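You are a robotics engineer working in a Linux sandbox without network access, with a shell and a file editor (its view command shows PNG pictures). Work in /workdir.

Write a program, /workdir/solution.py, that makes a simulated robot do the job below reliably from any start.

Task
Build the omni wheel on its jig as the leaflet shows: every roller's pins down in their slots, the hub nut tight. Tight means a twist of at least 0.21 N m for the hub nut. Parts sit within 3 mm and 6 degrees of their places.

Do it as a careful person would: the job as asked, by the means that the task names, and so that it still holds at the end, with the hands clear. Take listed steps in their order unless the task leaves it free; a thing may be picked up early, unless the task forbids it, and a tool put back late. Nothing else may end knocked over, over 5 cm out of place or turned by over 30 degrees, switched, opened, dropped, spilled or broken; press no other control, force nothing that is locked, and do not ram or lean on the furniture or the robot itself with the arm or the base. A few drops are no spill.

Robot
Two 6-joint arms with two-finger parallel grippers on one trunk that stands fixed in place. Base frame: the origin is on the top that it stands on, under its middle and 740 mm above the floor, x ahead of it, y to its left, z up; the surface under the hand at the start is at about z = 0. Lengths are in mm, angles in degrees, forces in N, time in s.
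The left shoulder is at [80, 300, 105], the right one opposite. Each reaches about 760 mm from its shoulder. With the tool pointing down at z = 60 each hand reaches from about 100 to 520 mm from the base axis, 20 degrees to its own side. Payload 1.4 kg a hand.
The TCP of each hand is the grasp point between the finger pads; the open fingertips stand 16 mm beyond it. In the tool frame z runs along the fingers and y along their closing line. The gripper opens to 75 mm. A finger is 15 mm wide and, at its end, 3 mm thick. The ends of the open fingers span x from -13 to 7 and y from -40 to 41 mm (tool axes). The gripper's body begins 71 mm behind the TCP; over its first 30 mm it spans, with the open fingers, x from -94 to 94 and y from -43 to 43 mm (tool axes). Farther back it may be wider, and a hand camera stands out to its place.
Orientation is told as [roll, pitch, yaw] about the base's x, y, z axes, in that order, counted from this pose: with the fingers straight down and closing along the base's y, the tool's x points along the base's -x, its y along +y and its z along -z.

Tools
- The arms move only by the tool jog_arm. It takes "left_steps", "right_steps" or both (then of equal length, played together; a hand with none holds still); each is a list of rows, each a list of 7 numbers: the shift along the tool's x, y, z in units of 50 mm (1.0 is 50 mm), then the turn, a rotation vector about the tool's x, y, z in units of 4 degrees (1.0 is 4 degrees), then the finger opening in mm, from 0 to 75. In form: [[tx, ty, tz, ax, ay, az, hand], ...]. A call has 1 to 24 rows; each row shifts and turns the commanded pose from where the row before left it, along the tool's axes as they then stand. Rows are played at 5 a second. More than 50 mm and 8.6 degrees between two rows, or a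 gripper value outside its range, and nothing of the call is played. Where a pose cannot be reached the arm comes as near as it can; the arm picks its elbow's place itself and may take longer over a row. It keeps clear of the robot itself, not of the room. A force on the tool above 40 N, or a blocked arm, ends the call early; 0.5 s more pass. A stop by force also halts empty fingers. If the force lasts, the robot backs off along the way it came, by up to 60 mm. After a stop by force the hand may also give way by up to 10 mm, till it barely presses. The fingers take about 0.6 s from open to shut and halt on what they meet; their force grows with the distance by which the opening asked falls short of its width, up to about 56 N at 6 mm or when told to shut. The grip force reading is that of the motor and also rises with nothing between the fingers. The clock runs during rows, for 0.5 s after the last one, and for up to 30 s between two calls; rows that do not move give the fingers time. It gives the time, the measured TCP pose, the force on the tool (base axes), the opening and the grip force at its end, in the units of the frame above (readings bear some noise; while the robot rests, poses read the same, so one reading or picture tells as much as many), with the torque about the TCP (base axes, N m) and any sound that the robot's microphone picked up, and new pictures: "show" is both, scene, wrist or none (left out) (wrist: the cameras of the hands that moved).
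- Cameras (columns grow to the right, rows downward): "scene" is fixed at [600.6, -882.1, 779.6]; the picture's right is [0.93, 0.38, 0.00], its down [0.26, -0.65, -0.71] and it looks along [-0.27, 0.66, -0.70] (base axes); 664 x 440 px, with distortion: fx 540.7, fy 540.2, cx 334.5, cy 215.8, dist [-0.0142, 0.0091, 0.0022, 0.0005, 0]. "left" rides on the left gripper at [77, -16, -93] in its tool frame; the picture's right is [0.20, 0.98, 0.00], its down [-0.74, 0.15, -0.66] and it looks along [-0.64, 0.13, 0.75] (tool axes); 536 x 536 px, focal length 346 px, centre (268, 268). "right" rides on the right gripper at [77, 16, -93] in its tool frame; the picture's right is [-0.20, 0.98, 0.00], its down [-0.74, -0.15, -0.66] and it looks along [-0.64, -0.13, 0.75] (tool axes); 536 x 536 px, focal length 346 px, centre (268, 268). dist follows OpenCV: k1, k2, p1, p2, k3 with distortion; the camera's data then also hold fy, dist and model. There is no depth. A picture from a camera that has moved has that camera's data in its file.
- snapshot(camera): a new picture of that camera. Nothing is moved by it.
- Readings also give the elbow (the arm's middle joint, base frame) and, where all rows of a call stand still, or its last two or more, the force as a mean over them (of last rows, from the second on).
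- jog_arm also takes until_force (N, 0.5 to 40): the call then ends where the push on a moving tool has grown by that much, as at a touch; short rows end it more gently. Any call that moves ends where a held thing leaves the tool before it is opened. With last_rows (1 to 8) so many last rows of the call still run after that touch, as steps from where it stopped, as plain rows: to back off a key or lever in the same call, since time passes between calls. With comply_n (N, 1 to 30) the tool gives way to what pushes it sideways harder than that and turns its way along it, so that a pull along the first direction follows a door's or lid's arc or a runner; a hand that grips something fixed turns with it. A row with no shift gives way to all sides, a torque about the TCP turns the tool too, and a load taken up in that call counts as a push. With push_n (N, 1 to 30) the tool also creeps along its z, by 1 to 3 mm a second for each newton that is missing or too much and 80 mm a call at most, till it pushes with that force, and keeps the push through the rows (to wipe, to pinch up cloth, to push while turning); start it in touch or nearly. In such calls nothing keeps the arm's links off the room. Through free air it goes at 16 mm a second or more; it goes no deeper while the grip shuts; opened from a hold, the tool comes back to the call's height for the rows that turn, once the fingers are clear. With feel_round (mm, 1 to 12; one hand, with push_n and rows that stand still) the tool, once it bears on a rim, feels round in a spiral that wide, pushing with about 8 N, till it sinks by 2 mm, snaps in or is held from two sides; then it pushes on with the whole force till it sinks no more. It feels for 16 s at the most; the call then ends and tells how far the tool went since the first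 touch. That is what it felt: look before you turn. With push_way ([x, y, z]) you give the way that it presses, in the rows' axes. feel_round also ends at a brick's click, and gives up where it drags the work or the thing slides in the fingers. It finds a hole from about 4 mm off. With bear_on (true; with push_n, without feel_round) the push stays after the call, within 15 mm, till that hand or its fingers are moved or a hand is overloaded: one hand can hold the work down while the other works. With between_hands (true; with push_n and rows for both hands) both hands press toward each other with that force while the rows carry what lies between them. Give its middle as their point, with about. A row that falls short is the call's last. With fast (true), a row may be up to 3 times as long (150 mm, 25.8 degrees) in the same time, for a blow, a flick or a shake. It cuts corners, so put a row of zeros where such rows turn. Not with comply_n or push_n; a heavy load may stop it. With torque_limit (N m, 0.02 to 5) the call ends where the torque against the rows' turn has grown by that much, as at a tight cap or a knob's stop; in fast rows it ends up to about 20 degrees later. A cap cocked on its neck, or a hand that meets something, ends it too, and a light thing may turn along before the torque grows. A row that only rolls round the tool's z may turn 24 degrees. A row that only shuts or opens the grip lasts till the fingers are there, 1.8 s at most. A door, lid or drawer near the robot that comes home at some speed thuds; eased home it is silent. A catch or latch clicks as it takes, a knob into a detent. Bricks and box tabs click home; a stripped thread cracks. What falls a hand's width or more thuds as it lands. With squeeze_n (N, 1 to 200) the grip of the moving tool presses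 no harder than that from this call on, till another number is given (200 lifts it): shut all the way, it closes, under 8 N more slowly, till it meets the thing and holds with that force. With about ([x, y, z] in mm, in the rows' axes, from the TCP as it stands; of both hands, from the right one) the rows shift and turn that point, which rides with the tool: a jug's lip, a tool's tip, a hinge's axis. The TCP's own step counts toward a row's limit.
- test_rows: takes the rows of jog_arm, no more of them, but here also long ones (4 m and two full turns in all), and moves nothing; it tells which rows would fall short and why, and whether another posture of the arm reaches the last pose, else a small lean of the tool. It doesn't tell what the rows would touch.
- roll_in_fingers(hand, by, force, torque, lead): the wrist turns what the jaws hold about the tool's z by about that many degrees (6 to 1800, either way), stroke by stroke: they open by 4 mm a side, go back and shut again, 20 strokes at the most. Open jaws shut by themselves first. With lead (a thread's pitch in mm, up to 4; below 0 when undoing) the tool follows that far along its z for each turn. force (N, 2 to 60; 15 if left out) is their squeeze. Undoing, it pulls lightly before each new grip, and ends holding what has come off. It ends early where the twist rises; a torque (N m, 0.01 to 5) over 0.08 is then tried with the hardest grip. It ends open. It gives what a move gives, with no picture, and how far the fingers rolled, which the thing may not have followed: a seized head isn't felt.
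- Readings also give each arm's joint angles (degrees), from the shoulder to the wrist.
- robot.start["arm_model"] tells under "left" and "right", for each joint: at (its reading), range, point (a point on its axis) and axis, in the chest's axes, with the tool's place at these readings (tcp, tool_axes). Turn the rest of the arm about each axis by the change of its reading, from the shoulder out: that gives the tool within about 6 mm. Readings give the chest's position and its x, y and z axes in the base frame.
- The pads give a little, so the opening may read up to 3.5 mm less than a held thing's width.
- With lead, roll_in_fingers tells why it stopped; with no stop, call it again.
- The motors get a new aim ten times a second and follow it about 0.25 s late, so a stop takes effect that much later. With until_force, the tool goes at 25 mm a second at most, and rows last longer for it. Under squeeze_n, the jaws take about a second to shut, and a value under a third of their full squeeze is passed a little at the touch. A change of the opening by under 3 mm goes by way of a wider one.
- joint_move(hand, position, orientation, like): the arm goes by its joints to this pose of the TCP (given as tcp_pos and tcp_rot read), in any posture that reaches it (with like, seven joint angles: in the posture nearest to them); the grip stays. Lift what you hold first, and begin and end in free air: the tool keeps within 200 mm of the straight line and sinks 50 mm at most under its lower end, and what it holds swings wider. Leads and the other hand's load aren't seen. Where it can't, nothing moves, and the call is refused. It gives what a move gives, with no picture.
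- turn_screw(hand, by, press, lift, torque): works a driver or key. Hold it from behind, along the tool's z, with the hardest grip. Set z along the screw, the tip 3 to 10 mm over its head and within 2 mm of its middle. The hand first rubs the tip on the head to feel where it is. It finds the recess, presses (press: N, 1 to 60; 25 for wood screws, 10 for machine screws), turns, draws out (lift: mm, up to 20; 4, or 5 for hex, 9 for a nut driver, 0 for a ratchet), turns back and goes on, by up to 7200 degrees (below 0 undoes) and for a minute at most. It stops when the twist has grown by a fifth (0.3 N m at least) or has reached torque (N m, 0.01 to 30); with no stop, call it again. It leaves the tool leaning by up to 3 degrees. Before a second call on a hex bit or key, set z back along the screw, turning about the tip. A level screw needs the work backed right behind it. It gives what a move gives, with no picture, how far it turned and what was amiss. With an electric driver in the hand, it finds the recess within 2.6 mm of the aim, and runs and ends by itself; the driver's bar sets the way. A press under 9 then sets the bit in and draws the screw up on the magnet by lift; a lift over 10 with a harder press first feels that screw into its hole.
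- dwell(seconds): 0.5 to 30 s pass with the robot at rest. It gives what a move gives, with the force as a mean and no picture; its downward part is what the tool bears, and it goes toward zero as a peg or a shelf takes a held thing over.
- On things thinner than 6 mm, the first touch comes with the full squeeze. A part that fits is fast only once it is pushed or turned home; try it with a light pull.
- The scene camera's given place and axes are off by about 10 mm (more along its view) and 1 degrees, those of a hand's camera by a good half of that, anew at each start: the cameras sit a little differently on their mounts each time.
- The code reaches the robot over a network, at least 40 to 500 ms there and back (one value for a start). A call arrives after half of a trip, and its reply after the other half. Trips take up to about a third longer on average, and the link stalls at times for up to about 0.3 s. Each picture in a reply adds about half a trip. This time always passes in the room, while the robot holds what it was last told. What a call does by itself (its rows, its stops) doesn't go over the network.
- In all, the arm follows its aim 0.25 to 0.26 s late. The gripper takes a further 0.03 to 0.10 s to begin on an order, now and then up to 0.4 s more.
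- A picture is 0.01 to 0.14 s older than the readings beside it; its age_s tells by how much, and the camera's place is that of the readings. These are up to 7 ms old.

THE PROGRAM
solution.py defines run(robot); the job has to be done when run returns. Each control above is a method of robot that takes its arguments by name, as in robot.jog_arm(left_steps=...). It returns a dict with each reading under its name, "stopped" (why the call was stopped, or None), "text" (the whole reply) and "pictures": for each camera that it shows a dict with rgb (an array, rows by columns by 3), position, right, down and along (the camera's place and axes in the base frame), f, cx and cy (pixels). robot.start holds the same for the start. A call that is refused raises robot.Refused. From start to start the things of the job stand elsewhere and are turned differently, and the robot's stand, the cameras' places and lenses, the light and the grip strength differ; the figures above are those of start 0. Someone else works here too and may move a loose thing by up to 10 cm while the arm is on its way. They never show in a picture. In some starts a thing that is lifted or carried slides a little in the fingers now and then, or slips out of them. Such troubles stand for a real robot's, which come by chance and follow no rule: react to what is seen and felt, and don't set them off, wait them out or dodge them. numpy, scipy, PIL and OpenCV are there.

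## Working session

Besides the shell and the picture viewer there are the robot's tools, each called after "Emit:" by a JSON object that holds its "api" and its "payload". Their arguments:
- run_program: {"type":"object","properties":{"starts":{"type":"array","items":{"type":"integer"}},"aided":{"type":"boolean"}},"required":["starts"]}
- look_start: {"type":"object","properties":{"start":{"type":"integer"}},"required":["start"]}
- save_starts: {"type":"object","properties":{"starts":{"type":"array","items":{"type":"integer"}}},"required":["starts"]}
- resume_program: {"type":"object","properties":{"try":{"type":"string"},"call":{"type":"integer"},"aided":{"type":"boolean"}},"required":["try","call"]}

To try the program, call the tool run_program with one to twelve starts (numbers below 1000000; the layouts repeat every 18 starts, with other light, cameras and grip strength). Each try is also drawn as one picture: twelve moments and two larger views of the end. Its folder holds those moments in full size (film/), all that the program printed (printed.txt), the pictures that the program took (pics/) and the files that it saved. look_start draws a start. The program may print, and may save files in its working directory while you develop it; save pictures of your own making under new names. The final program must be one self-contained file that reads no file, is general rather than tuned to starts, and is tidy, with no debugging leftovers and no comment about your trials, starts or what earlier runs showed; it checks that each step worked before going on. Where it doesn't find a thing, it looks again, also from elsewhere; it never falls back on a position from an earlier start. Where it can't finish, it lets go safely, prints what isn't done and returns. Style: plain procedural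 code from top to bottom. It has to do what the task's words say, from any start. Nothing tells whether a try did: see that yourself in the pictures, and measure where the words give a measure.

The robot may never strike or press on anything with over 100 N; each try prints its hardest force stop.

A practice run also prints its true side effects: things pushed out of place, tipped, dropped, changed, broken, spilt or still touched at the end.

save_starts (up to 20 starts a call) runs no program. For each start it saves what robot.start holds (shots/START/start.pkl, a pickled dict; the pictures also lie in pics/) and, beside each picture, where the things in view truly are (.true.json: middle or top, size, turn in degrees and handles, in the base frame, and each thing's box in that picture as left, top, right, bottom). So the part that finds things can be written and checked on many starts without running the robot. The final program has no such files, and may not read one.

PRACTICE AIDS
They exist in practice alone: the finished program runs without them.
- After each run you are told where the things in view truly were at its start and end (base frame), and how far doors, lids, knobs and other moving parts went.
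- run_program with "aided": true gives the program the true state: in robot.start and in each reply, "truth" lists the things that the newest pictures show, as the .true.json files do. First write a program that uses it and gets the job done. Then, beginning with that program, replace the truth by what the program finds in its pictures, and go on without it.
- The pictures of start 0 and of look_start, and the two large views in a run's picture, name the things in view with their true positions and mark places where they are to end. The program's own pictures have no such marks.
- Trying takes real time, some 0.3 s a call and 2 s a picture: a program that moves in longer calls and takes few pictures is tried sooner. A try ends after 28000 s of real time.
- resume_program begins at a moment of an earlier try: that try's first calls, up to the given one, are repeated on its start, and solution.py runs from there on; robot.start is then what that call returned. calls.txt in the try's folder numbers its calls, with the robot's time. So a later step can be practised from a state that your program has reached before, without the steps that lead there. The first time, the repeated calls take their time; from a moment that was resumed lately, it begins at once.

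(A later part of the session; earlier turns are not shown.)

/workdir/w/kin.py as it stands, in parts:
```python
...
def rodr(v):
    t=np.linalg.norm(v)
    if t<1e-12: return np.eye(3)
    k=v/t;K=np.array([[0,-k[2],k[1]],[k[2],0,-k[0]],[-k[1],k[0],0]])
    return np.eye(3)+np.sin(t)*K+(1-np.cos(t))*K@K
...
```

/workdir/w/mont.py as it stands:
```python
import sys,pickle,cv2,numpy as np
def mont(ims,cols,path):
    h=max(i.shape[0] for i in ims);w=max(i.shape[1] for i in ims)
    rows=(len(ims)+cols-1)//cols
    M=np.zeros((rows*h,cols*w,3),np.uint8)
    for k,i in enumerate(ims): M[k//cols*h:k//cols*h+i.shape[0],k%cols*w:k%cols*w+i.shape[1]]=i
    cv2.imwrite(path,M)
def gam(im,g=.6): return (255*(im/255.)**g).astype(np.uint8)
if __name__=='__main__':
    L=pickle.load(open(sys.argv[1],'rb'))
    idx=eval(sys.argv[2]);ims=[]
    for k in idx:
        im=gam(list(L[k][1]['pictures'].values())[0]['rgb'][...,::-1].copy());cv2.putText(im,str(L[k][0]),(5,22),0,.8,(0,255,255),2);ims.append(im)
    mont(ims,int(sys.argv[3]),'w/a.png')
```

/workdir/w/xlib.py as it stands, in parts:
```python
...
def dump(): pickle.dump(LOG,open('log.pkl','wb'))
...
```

View /workdir/w/a.png

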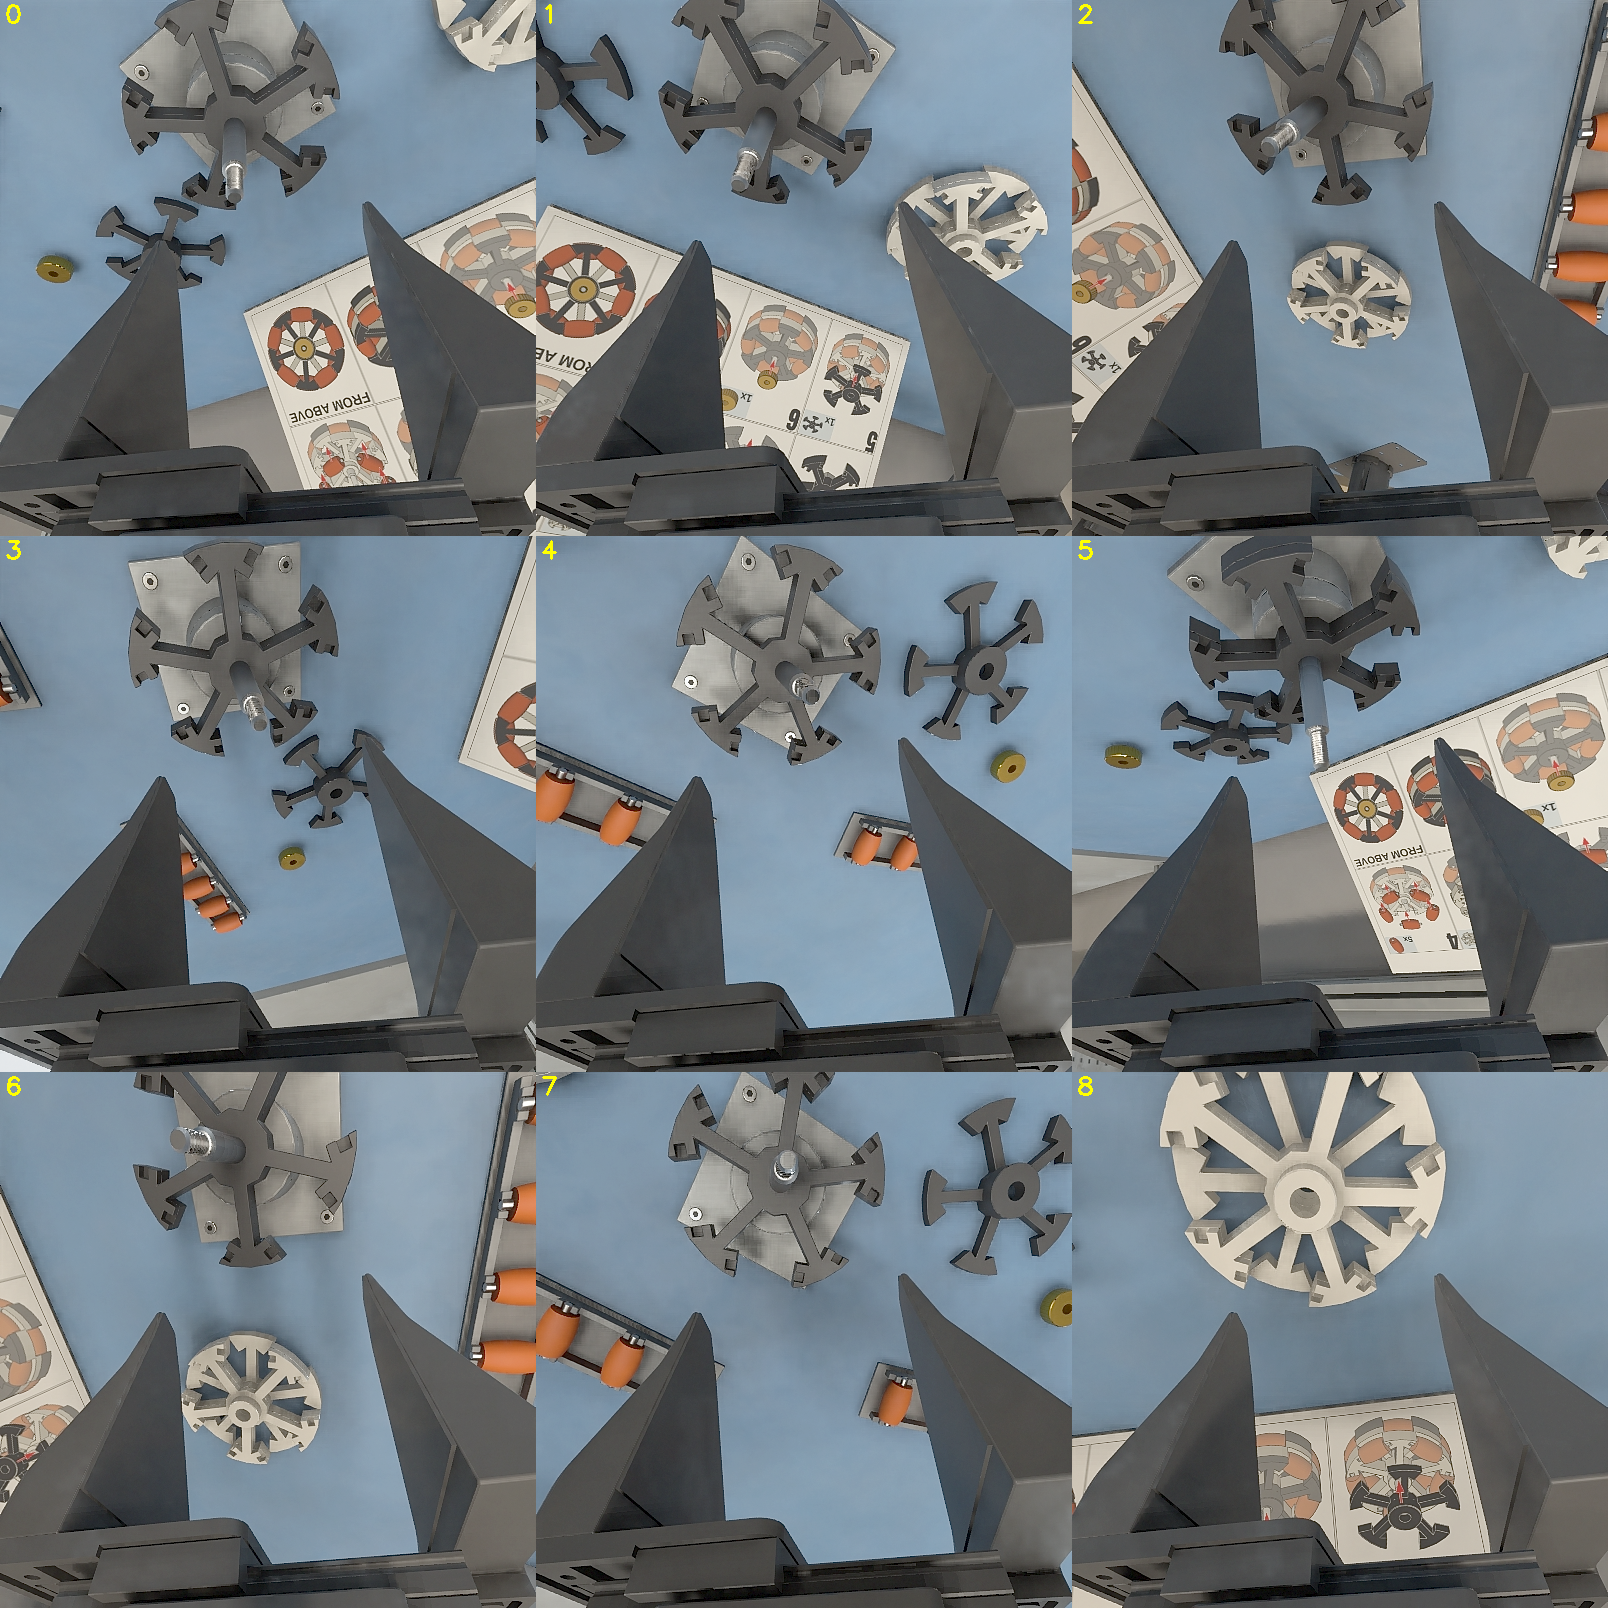

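```bash
cd /workdir; python3 w/mont.py runs/003_start0/log.pkl "[9,10,11,12,14,15,17,19,20]" 3
```

```text
(no output)
```

View /workdir/w/a.png

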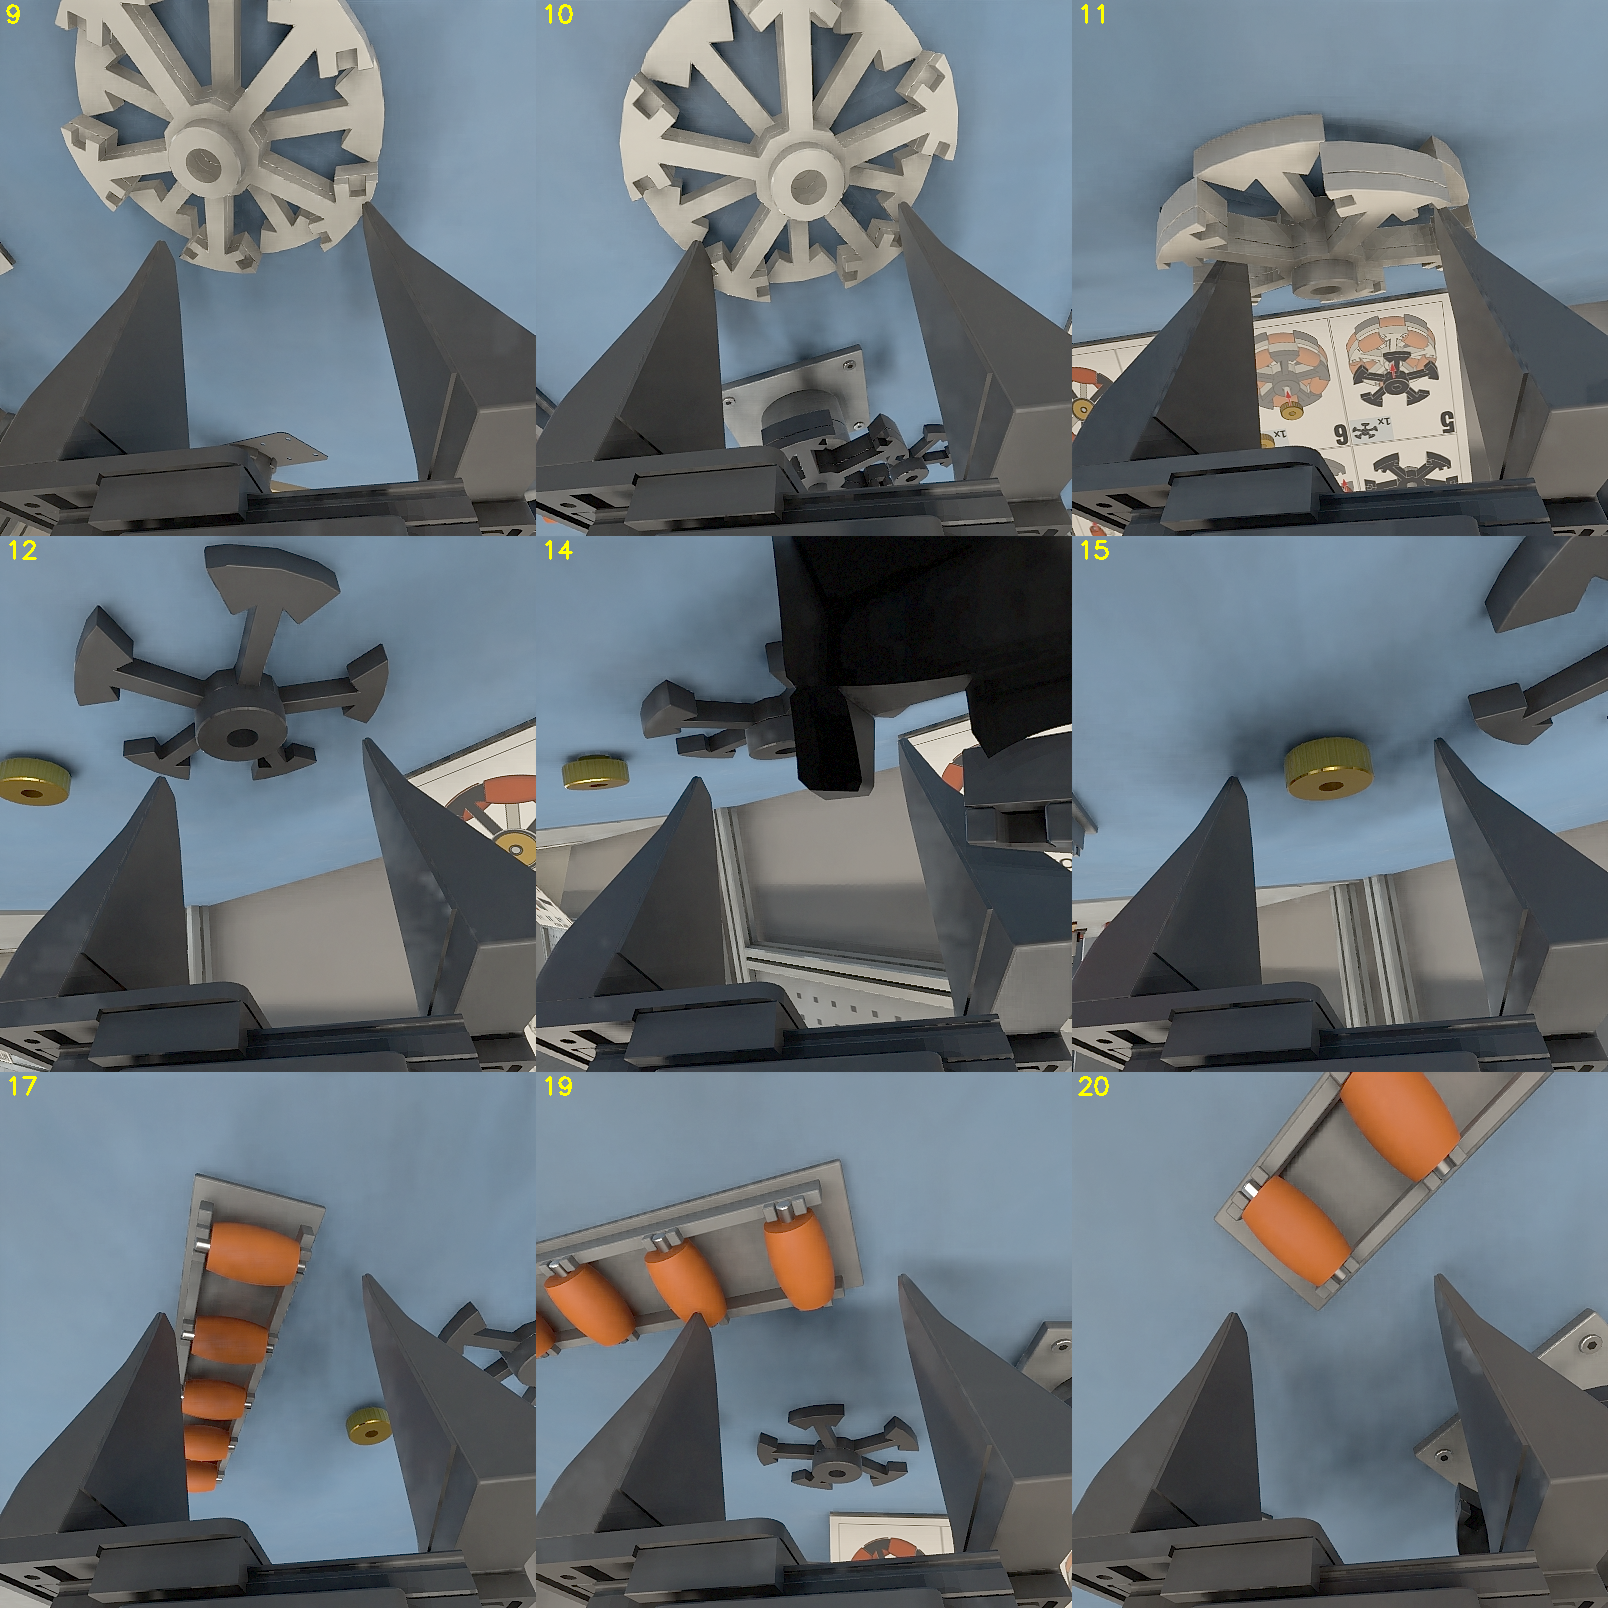

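```bash
cd /workdir; cat > w/zoom.py <<'E'
import sys,pickle,cv2,numpy as np
sys.path.insert(0,'w')
from mont import *
def crop(im,x0,y0,w,h,s,g=.55,grid=True):
    c=cv2.resize(gam(im[y0:y0+h,x0:x0+w,::-1].copy(),g),None,fx=s,fy=s,interpolation=cv2.INTER_CUBIC)
    if grid:
        for x in range((x0+19)//20*20,x0+w,20): cv2.line(c,(int((x-x0+.5)*s),0),(int((x-x0+.5)*s),6),(0,255,255),1);cv2.putText(c,str(x),(int((x-x0)*s)-8,18),0,.4,(0,255,255),1)
        for y in range((y0+19)//20*20,y0+h,20): cv2.line(c,(0,int((y-y0+.5)*s)),(6,int((y-y0+.5)*s)),(0,255,255),1);cv2.putText(c,str(y),(8,int((y-y0)*s)+6),0,.4,(0,255,255),1)
    return c
if __name__=='__main__':
    L=pickle.load(open(sys.argv[1],'rb'));ims=[]
    for k,x0,y0,w,h,s in eval(sys.argv[2]):
        ims.append(crop(list(L[k][1]['pictures'].values())[0]['rgb'],x0,y0,w,h,s))
    mont(ims,int(sys.argv[3]),'w/a.png')
E
python3 w/zoom.py runs/003_start0/log.pkl "[(3,115,0,235,235,4),(7,125,0,235,235,4),(5,105,0,250,245,3.75),(6,125,0,235,235,4)]" 2
```

```text
(no output)
```

View /workdir/w/a.png

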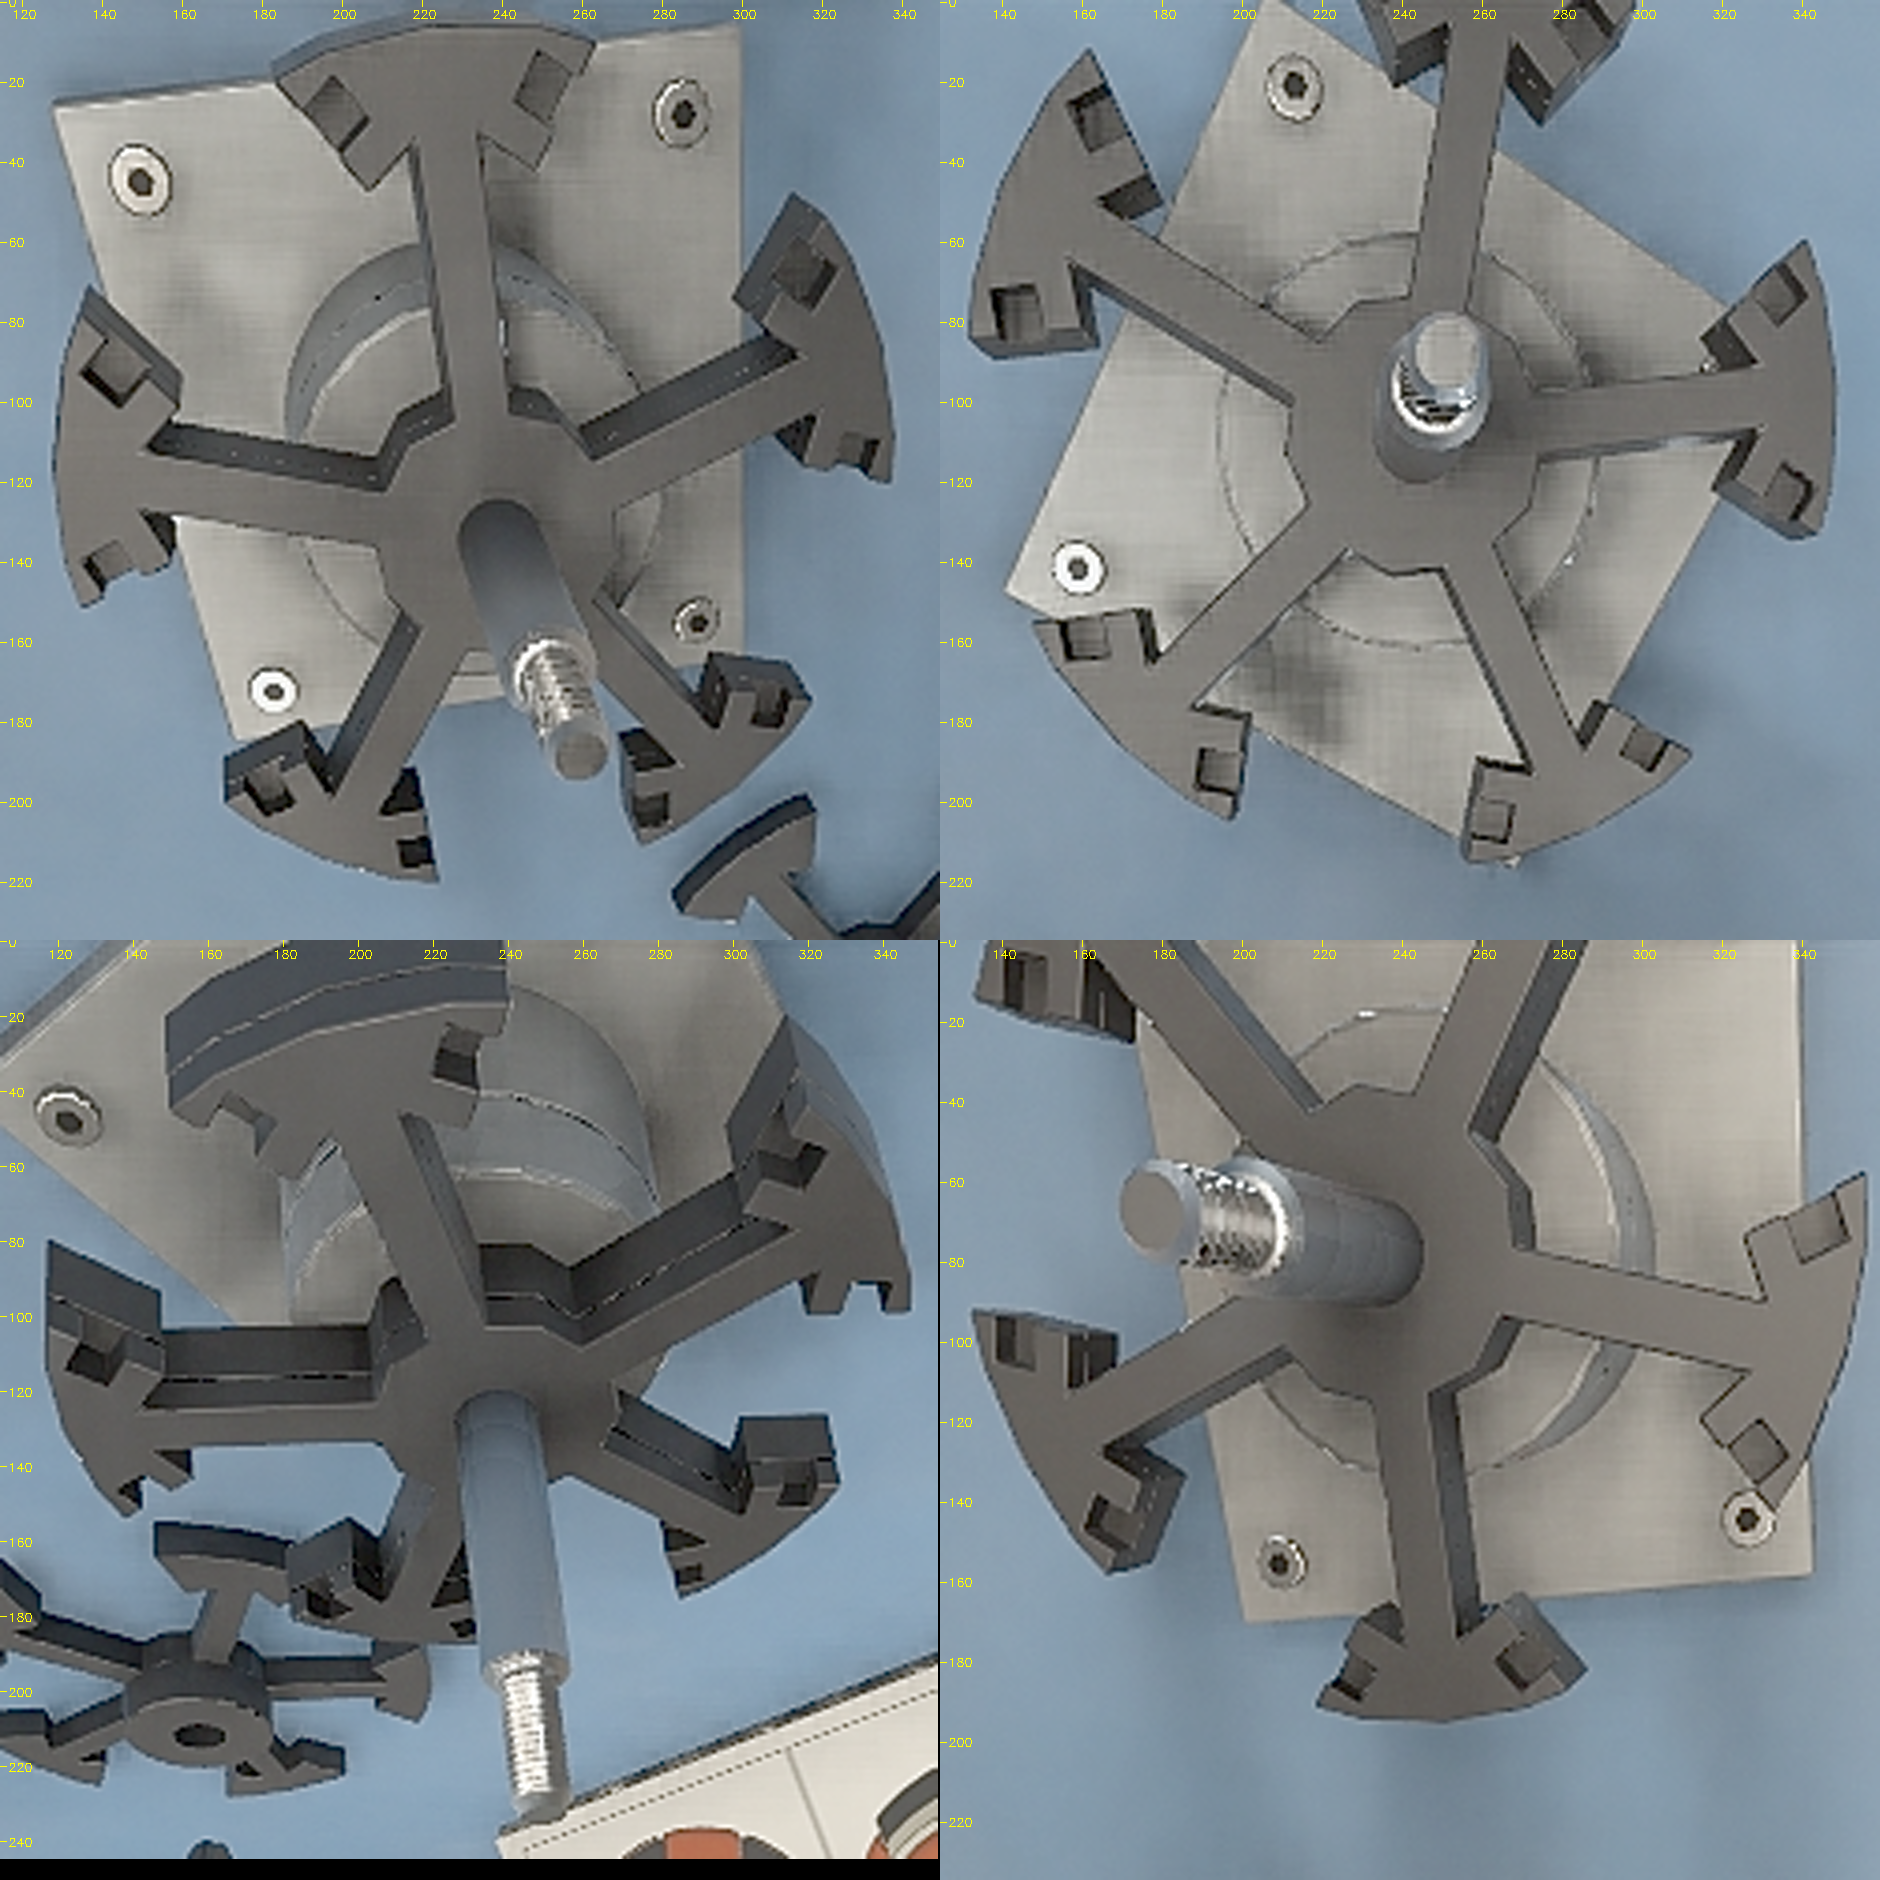

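```bash
cd /workdir; cat > w/fit0.py <<'E'
import sys;sys.path.insert(0,'w')
import numpy as np,cv2,pickle
from scipy.optimize import least_squares
from scipy.ndimage import map_coordinates
from kin import *
from mont import *
def rz(d):
    c,s=np.cos(np.radians(d)),np.sin(np.radians(d));return np.array([[c,-s,0],[s,c,0],[0,0,1.]])
def T(R,p):
    M=np.eye(4);M[:3,:3]=R;M[:3,3]=p;return M
def camT(pic):
    U,_,V=np.linalg.svd(np.array([pic['right'],pic['down'],pic['along']]).T);return T(U@V,pic['position'])
def star(P,pockets,turn=0):
    """roller gaps at turn+72k; returns polygon"""
    Rr,a,pl,pw,b,Ro,sw,rc=[P[k] for k in 'Rr a pl pw b Ro sw rc'.split()]
    u=np.array([np.cos(np.radians(36)),np.sin(np.radians(36))]);n=np.array([u[1],-u[0]])
    h=[np.array([rc,0]),u*np.sqrt(rc*rc-sw*sw)+n*sw]
    s=(b-sw*n[0])/u[0]; h.append(u*s+n*sw); h.append([b,a])
    if pockets: h+=[[Rr-pw/2,a],[Rr-pw/2,a+pl],[Rr+pw/2,a+pl],[Rr+pw/2,a]]
    a0=np.arcsin(a/Ro)
    for t in np.linspace(a0,np.radians(36),3)[:-1]: h.append([Ro*np.cos(t),Ro*np.sin(t)])
    h=np.array(h,float);M=2*np.outer(u,u)-np.eye(2)
    one=np.vstack([h,[u*Ro],(h@M.T)[:0:-1]])
    return np.vstack([one@rz(turn+72*k)[:2,:2].T for k in range(5)])
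def circ(r,n=24): return r*np.c_[np.cos(np.arange(n)*2*np.pi/n),np.sin(np.arange(n)*2*np.pi/n)]
def hubm(P):
    return [(star(P,0),P['z0'],P['z1'],'b'),(star(P,1),P['z1'],P['z2'],'tv'),(circ(P['rs']),P['z2'],P['z3'],'s'),(circ(P['rt']),P['z3'],115,'s')]
def midm(P):
    return [(star(P,0,36),0,P['m1'],'btv'),(star(P,0),P['m1'],P['m2'],'b'),(star(P,1),P['m2'],P['m3'],'tv'),(circ(P['mb']),P['m3'],P['m4'],'ts'),(circ(P['mh']),P['m4'],P['m4'],'t')]
def covm(P):
    return [(star(P,0),0,P['c1'],'btv'),(circ(P['cb']),P['c1'],P['c4'],'ts'),(circ(P['ch']),P['c4'],P['c4'],'t')]
def segs(M,cam):
    A=[];B=[]
    for poly,z0,z1,f in M:
        q=np.roll(poly,-1,0)
        keep=np.ones(len(poly),bool) if len(poly)==24 else (np.maximum(np.hypot(*poly.T),np.hypot(*q.T))>20)
        for c,z in (('b',z0),('t',z1)):
            if c in f: A+=[np.c_[poly,np.full(len(poly),z)][keep]];B+=[np.c_[q,np.full(len(poly),z)][keep]]
        if 's' in f:
            r=np.hypot(*poly[0]);d=np.hypot(*cam[:2]);t=np.arctan2(cam[1],cam[0]);w=np.arccos(min(r/d,1))
            for s in (-1,1):
                x=r*np.array([np.cos(t+s*w),np.sin(t+s*w)]);A.append([[*x,z0]]);B.append([[*x,z1]])
    return np.vstack(A),np.vstack(B)
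def visible(M,X,cam):
    vis=np.ones(len(X),bool);D=cam-X
    for poly,z0,z1,f in M:
        if z1<=z0: continue
        m=np.zeros((1400,1400),np.uint8);cv2.fillPoly(m,[np.int32(poly*10+700.5)],1);m=cv2.erode(m,np.ones((3,3),np.uint8))
        for z in np.linspace(z0+.1,z1-.1,int((z1-z0)*2)+2):
            t=(z-X[:,2])/D[:,2];p=np.clip(np.int32((X[:,:2]+t[:,None]*D[:,:2])*10+700.5),0,1399)
            vis&=~((t>0.002)&(m[p[:,1],p[:,0]]>0))
    return vis
F=345.6;C0=267.5
def proj(Tc,X,f=F):
    Y=X@Tc[:3,:3].T+Tc[:3,3];return Y[:,:2]/Y[:,2:]*f+C0
def samples(M,Tc):
    cam=np.linalg.inv(Tc)[:3,3];A,B=segs(M,cam);L=np.linalg.norm(proj(Tc,A)-proj(Tc,B),axis=1)
    I=[];S=[]
    for i,l in enumerate(L):
        n=int(l/3+.5)
        for k in range(n): I.append(i);S.append((k+1)/(n+1))
    I=np.array(I);S=np.array(S);X=A[I]+(B-A)[I]*S[:,None];v=visible(M,X,cam)
    return I[v],S[v]
def measure(img,u,n,rng,mask):
    t=np.arange(-rng-1,rng+1.01,.5);tg=np.c_[-n[:,1],n[:,0]]
    pr=0
    for o in (-1,0,1):
        p=(u+o*tg)[:,None]+n[:,None]*t[None,:,None]
        pr=pr+cv2.remap(img,p[...,0].astype('f'),p[...,1].astype('f'),cv2.INTER_CUBIC,borderMode=cv2.BORDER_REPLICATE)/3
    g=np.linalg.norm(pr[:,2:]-pr[:,:-2],axis=2);t=t[1:-1]
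    pk=(g[:,1:-1]>=g[:,2:])&(g[:,1:-1]>g[:,:-2])
    k=np.argmax(pk*np.sqrt(g[:,1:-1])*np.exp(-(t[1:-1]/rng)**2),1)+1;r=np.arange(len(u))
    a,b,c=g[r,k-1],g[r,k],g[r,k+1];d=t[k]+.25*(a-c)/np.minimum(a-2*b+c,-1e-6)
    ui=np.int32(np.clip(u,0,535));ok=(b>6)&pk[r,k-1]&(u.min(1)>3)&(u.max(1)<532)&mask[ui[:,1],ui[:,0]]
    return d,ok
def dT(x): return T(rodr(x[3:]/100),x[:3])
def prep(pic): return cv2.GaussianBlur((255*(pic['rgb']/255.)**.7).astype('f'),(0,0),.6)
MASK=np.ones((536,536),np.uint8)
cv2.fillPoly(MASK,[np.int32([[0,425],[158,235],[182,250],[193,440],[415,470],[360,200],[375,197],[536,305],[536,536],[0,536]])],0);MASK=MASK>0
def coarse(pic,M,Tc,yaws=(0,),W=40):
    img=prep(pic);gx=cv2.Sobel(img,-1,1,0)/8;gy=cv2.Sobel(img,-1,0,1)/8
    O=[np.pad(cv2.GaussianBlur(np.minimum(np.linalg.norm(gx*np.cos(a)+gy*np.sin(a),axis=2),15)*MASK,(0,0),1.5),W+1) for a in np.arange(8)*np.pi/8]
    O=np.array(O);O-=O.mean(0);best=(-9,)
    for y in yaws:
      for sc in (.94,1,1.06):
        Ty=Tc@T(rz(y),0);Ty[:3,3]+=(sc-1)*(Ty@[0,0,30,1])[:3]
        I,S=samples(M,Ty);A,B=segs(M,np.linalg.inv(Ty)[:3,3]);a,b=proj(Ty,A[I]),proj(Ty,B[I]);u=np.int32(a+(b-a)*S[:,None]+.5)
        o=np.int32(np.round((np.arctan2(*(b-a).T[::-1])+np.pi/2)/np.pi*8))%8;s=0
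        for (x,yy),k in zip(u,o):
            if 0<=x<536 and 0<=yy<536: s=s+O[k,yy+1:yy+2*W+2,x+1:x+2*W+2]
        s=s/len(u);j=np.unravel_index(s.argmax(),s.shape)
        if s.max()>best[0]:
            c=(Ty@[0,0,30,1])[:3];c2=c+np.array([j[1]-W,j[0]-W,0])*c[2]/F;v=np.cross(c/np.linalg.norm(c),c2/np.linalg.norm(c2))
            best=(s.max(),T(rodr(v),0)@Ty)
    return best[1]
def joint(views,P,free,rngs,freef=False):
    """views: list of [pic,modelfn,Tc]"""
    imgs=[prep(v[0]) for v in views];f=F
    for rng in rngs:
        D=[]
        for (pic,fn,Tc),img in zip(views,imgs):
            M=fn(P);I,S=samples(M,Tc);cam=np.linalg.inv(Tc)[:3,3];A,B=segs(M,cam);a,b=proj(Tc,A[I],f),proj(Tc,B[I],f)
            u=proj(Tc,A[I]+(B-A)[I]*S[:,None],f);t=(b-a)/np.linalg.norm(b-a,axis=1)[:,None];n=np.c_[-t[:,1],t[:,0]]
            d,ok=measure(img,u,n,rng,MASK);D.append((I[ok],S[ok],(u+n*d[:,None])[ok],n[ok],cam))
        def res(x,split=False):
            Q=dict(P);Q.update({k:P[k]+v for k,v in zip(free,x)});r=[];Ms={}
            for j,((pic,fn,Tc),(I,S,u,n,cam)) in enumerate(zip(views,D)):
                if fn not in Ms: Ms[fn]=fn(Q)
                A,B=segs(Ms[fn],cam);o=len(free)+6*j
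                r.append(((proj(Tc@dT(x[o:o+6]),A[I]+(B-A)[I]*S[:,None],f+(x[-1] if freef else 0))-u)*n).sum(1))
            return r if split else np.concatenate(r)
        x=least_squares(res,np.zeros(len(free)+6*len(views)+1),loss='cauchy',f_scale=max(.3,rng/6),max_nfev=12).x
        rr=res(x,True)
        P.update({k:P[k]+v for k,v in zip(free,x)});f+=x[-1] if freef else 0
        for j,v in enumerate(views): v[2]=v[2]@dT(x[len(free)+6*j:][:6])
    print('med res',[round(float(np.median(np.abs(r))),2) for r in rr],'f',f)
def draw(pic,M,Tc,x0=100,y0=0,w=280,h=260,s=3):
    im=cv2.resize(gam(pic['rgb'][y0:y0+h,x0:x0+w,::-1].copy()),None,fx=s,fy=s,interpolation=cv2.INTER_CUBIC)
    I,S=samples(M,Tc);A,B=segs(M,np.linalg.inv(Tc)[:3,3])
    for p in proj(Tc,A[I]+(B-A)[I]*S[:,None]): cv2.circle(im,tuple(np.int32((p-[x0,y0]+.5)*s)),1,(0,0,255),-1)
    return im
P0=dict(Rr=49,a=17,pl=6,pw=6.5,b=40,Ro=58.6,sw=4,rc=16,z0=42,z1=50,z2=55,rs=6,z3=96,rt=4,m1=8,m2=16,m3=21,mb=11,m4=32,mh=6.3,c1=8,cb=14,c4=20,ch=6)
E
cat > w/t3.py <<'E'
from fit0 import *
L=pickle.load(open('runs/003_start0/log.pkl','rb'));P=dict(P0)
V=[]
for k in range(8):
    pic=L[k][1]['pictures']['right'];Tc=np.linalg.inv(camT(pic))@T(rz(-45),[416,-147,0])
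    V.append([pic,hubm,coarse(pic,hubm(P),Tc,range(-36,36,6))])
joint(V,P,[],[6,4])
joint(V,P,'Rr a pl pw b sw z0 z1 rs z3 rt'.split(),[4,3,2,2,1.5])
print({k:round(float(v),2) for k,v in P.items()})
pickle.dump((V,P),open('w/hubfit.pkl','wb'))
mont([draw(V[k][0],hubm(P),V[k][2]) for k in (3,5,6,7)],2,'w/a.png')
for pic,_,Tc in V:
    W=camT(pic)@Tc;print(np.round((W@[0,0,55,1])[:3],1),np.round(Rot.from_matrix(W[:3,:3]).as_euler('ZYX',degrees=True),1))
E
time python3 w/t3.py
```

```text
med res [0.32, 0.35, 0.32, 0.36, 0.34, 0.37, 0.29, 0.39] f 345.6
med res [0.16, 0.14, 0.15, 0.18, 0.18, 0.15, 0.18, 0.23] f 345.6
{'Rr': 48.77, 'a': 17.27, 'pl': 5.68, 'pw': 5.85, 'b': 41.06, 'Ro': 58.6, 'sw': 3.84, 'rc': 16.0, 'z0': 41.16, 'z1': 50.02, 'z2': 55.0, 'rs': 6.98, 'z3': -492.21, 'rt': 3.9, 'm1': 8.0, 'm2': 16.0, 'm3': 21.0, 'mb': 11.0, 'm4': 32.0, 'mh': 6.3, 'c1': 8.0, 'cb': 14.0, 'c4': 20.0, 'ch': 6.0}
[ 416.2 -154.7   56.1] [-44.9  -1.4  -1.5]
[ 420.  -156.5   57.4] [-45.1  -1.2  -1.1]
[ 421.9 -155.5   56.1] [-45.2  -0.9  -1.3]
[ 413.5 -152.    53.8] [-45.   -1.1  -2.2]
[ 414.8 -149.8   51.4] [-45.1  -0.2  -2.3]
[ 416.3 -153.8   51.8] [-45.8  -1.2  -1.2]
[ 423.  -152.3   61.3] [-44.7  -0.8  -0.8]
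[ 413.8 -149.4   49.2] [-45.1  -0.7  -3.9]
real	0m14.493s
user	0m20.631s
sys	0m0.373s
```

View /workdir/w/a.png

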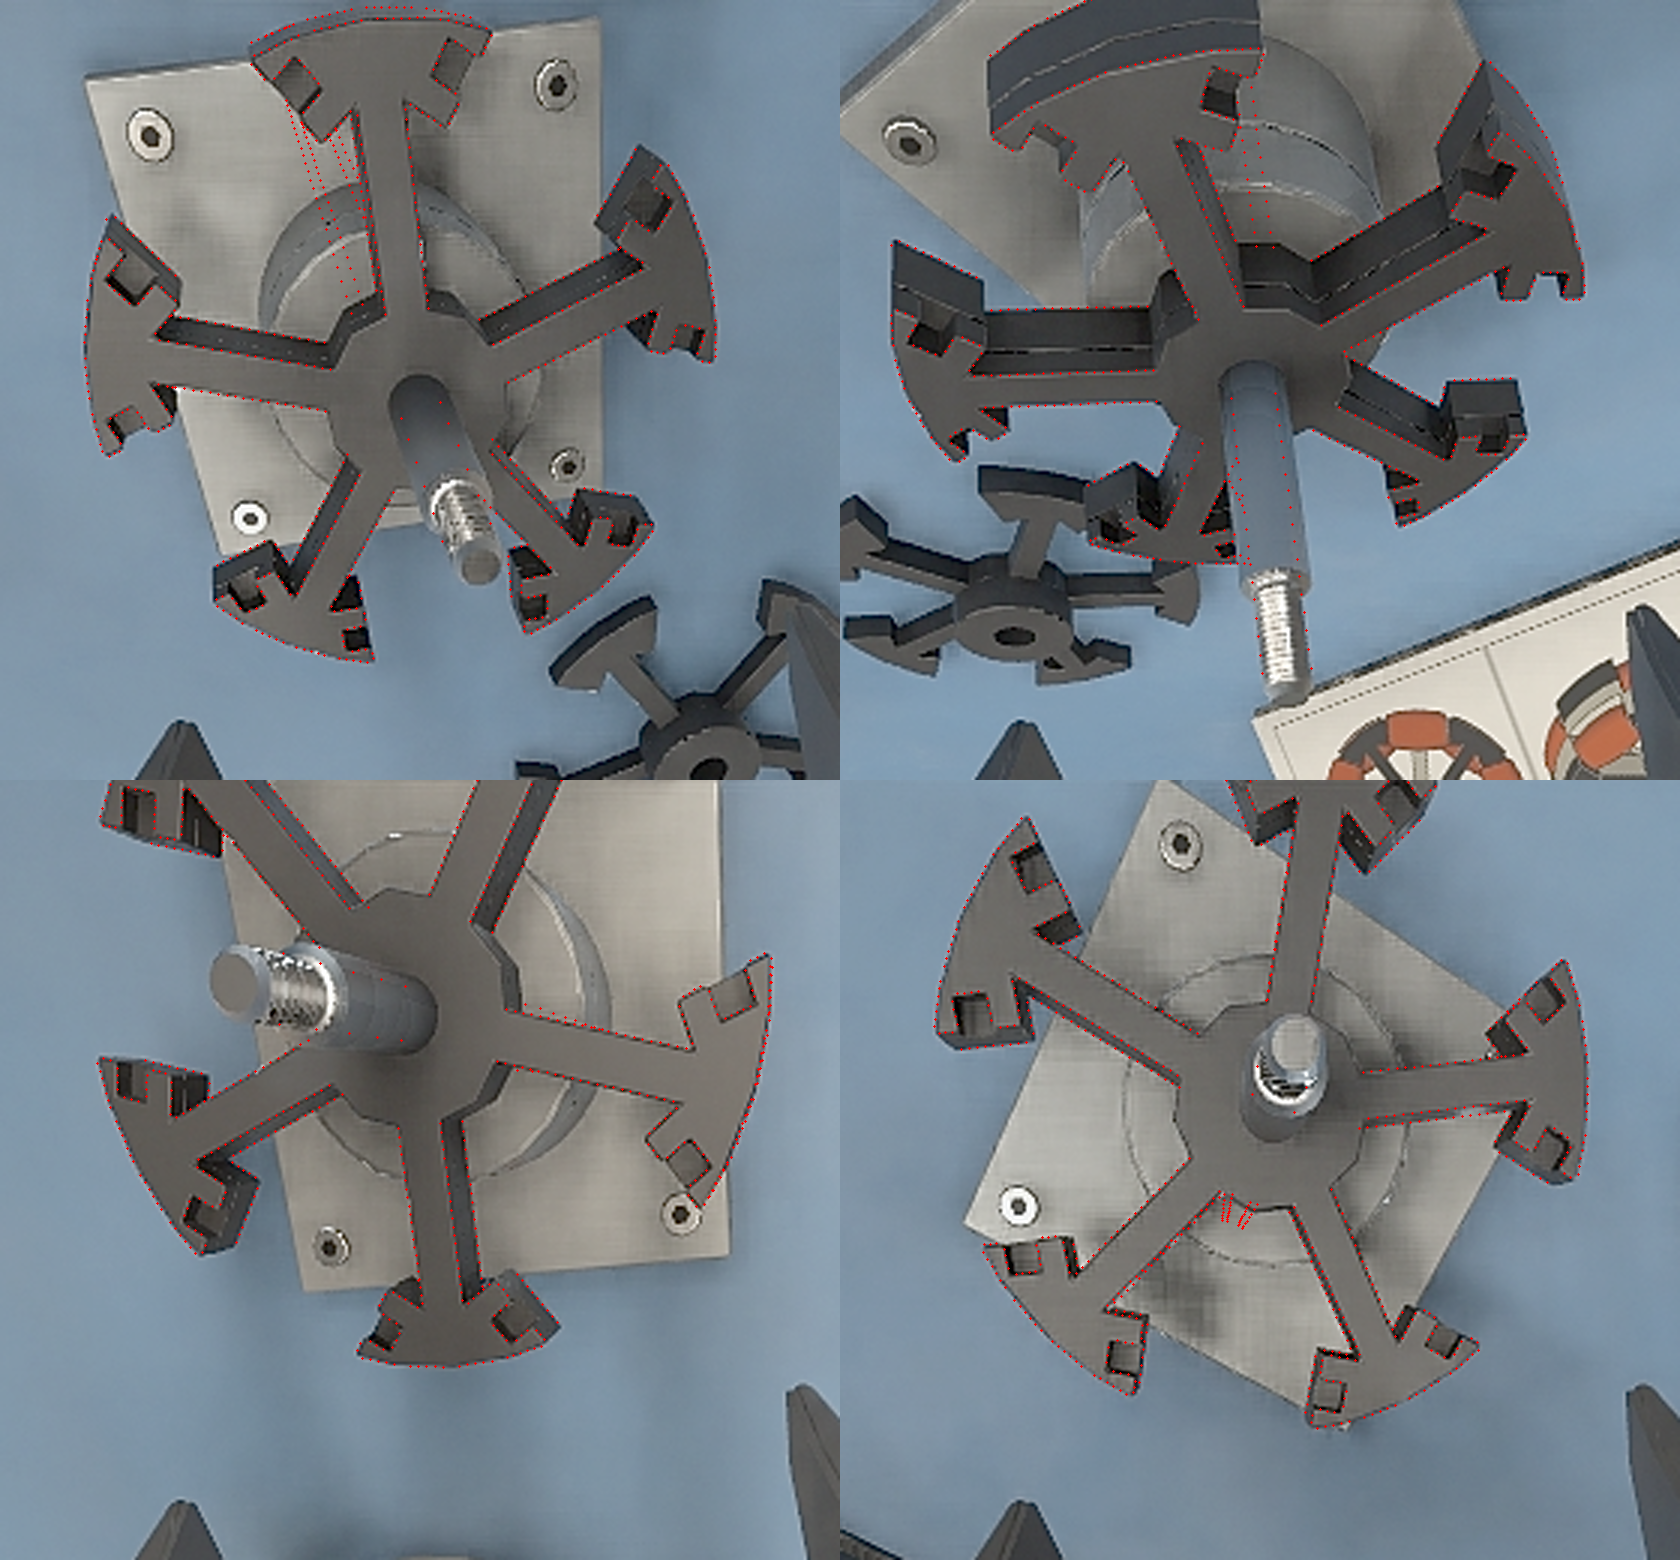

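```bash
cd /workdir; cat > w/t4.py <<'E'
from fit0 import *
L=pickle.load(open('runs/003_start0/log.pkl','rb'))
V,P=pickle.load(open('w/hubfit.pkl','rb'));P.update(z3=96,rs=6,rt=4)
def tri(obs):
    r=least_squares(lambda X:np.concatenate([proj(V[k][2],X[None])[0]-u for k,u in obs]),[0,0,50.]);return r.x.round(1),np.abs(r.fun).max().round(1)
z=lambda X,Y,x0,s,ox=0,oy=0:np.array([(X-ox)/s+x0-.5,(Y-oy)/s-.5])
v3=lambda X,Y:(3,z(X,Y,115,4));v7=lambda X,Y:(7,z(X,Y,125,4,940));v5=lambda X,Y:(5,z(X,Y,105,3.75,0,940));v6=lambda X,Y:(6,z(X,Y,125,4,940,940))
print('top',tri([v3(581,756),v7(1446,348),v6(1151,1208)]))
print('shoulder',tri([v3(553,672),v5(526,1668),v6(1245,1212)]))
print('corner',tri([v3(232,738),v7(1003,592)]),tri([v3(54,101),v7(1252,-3)]))
def onz(k,u,zz):
    Ti=np.linalg.inv(V[k][2]);d=Ti[:3,:3]@np.r_[(u-C0)/F,1];return (Ti[:3,3]+d*(zz-Ti[2,3])/d[2]).round(1)
print([onz(*v3(*p),8) for p in [(54,101),(740,25),(232,738),(140,182),(682,113),(273,691),(697,621)]])
W=[]
for k in (8,9,10,11):
    pic=L[k][1]['pictures']['right'];Tc=np.linalg.inv(camT(pic))@T(rz(127),[311,-1,0])
    W.append([pic,midm,coarse(pic,midm(P),Tc,range(-36,36,4))])
for k in (12,):
    pic=L[k][1]['pictures']['right'];Tc=np.linalg.inv(camT(pic))@T(rz(-48),[575,-194,0])
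    W.append([pic,covm,coarse(pic,covm(P),Tc,range(-36,36,4))])
joint(W,P,[],[8,6,4])
joint(W,P,'m1 m3 mb m4 mh c1 cb c4 ch'.split(),[6,5,4,3,3])
joint(V+W,P,'Rr a pl pw b sw z0 rs rt m1 m3 mb m4 mh c1 cb c4 ch'.split(),[2,2,1.5],True)
print({k:round(float(v),2) for k,v in P.items()})
pickle.dump((V+W,P),open('w/allfit.pkl','wb'))
mont([draw(W[k][0],W[k][1](P),W[k][2],60,0,370,310,2) for k in (1,2,3,4)],2,'w/a.png')
for pic,_,Tc in W:
    Wd=camT(pic)@Tc;print(np.round((Wd@[0,0,0,1])[:3],1),np.round(Rot.from_matrix(Wd[:3,:3]).as_euler('ZYX',degrees=True),1))
E
time python3 w/t4.py
```

```text
top (array([ -0. ,  -0.3, 115.8]), np.float64(1.4))
shoulder (array([ 1. ,  0.7, 94.4]), np.float64(1.0))
corner (array([-20.9, -35.8, 138.3]), np.float64(8.9)) (array([-52.8,  -6.7,  45.9]), np.float64(80.5))
[array([-50. , -48.5,   8. ]), array([-49.4,  48.9,   8. ]), array([ 48.2, -49.5,   8. ]), array([-39.6, -40. ,   8. ]), array([-39.7,  39.9,   8. ]), array([ 40.3, -40. ,   8. ]), array([40.2, 39.9,  8. ])]
med res [0.36, 0.54, 0.5, 0.78, 0.26] f 345.6
med res [0.13, 0.2, 0.18, 0.35, 0.21] f 345.6
med res [0.14, 0.13, 0.13, 0.17, 0.17, 0.15, 0.19, 0.23, 0.12, 0.17, 0.17, 0.33, 0.17] f 345.5389335775408
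{'Rr': 48.8, 'a': 17.3, 'pl': 5.58, 'pw': 5.8, 'b': 41.04, 'Ro': 58.6, 'sw': 3.85, 'rc': 16.0, 'z0': 41.15, 'z1': 50.02, 'z2': 55.0, 'rs': 5.97, 'z3': 96.0, 'rt': 3.93, 'm1': 8.59, 'm2': 16.0, 'm3': 22.85, 'mb': 13.03, 'm4': 31.21, 'mh': 6.28, 'c1': 8.22, 'cb': 17.39, 'c4': 19.54, 'ch': 6.27}
[313.8  -6.7   6.4] [91.4  1.3 -0.9]
[319.5  -3.5   5.4] [91.   0.5 -0.5]
[ 3.111e+02 -1.200e+00 -1.000e-01] [91.   2.1 -0.1]
[313.9  -4.3   0.9] [90.2  0.8 -0.8]
[ 572.2 -195.8   -0.7] [-84.6  -1.9  -0.4]
real	0m24.868s
user	0m34.868s
sys	0m0.344s
```

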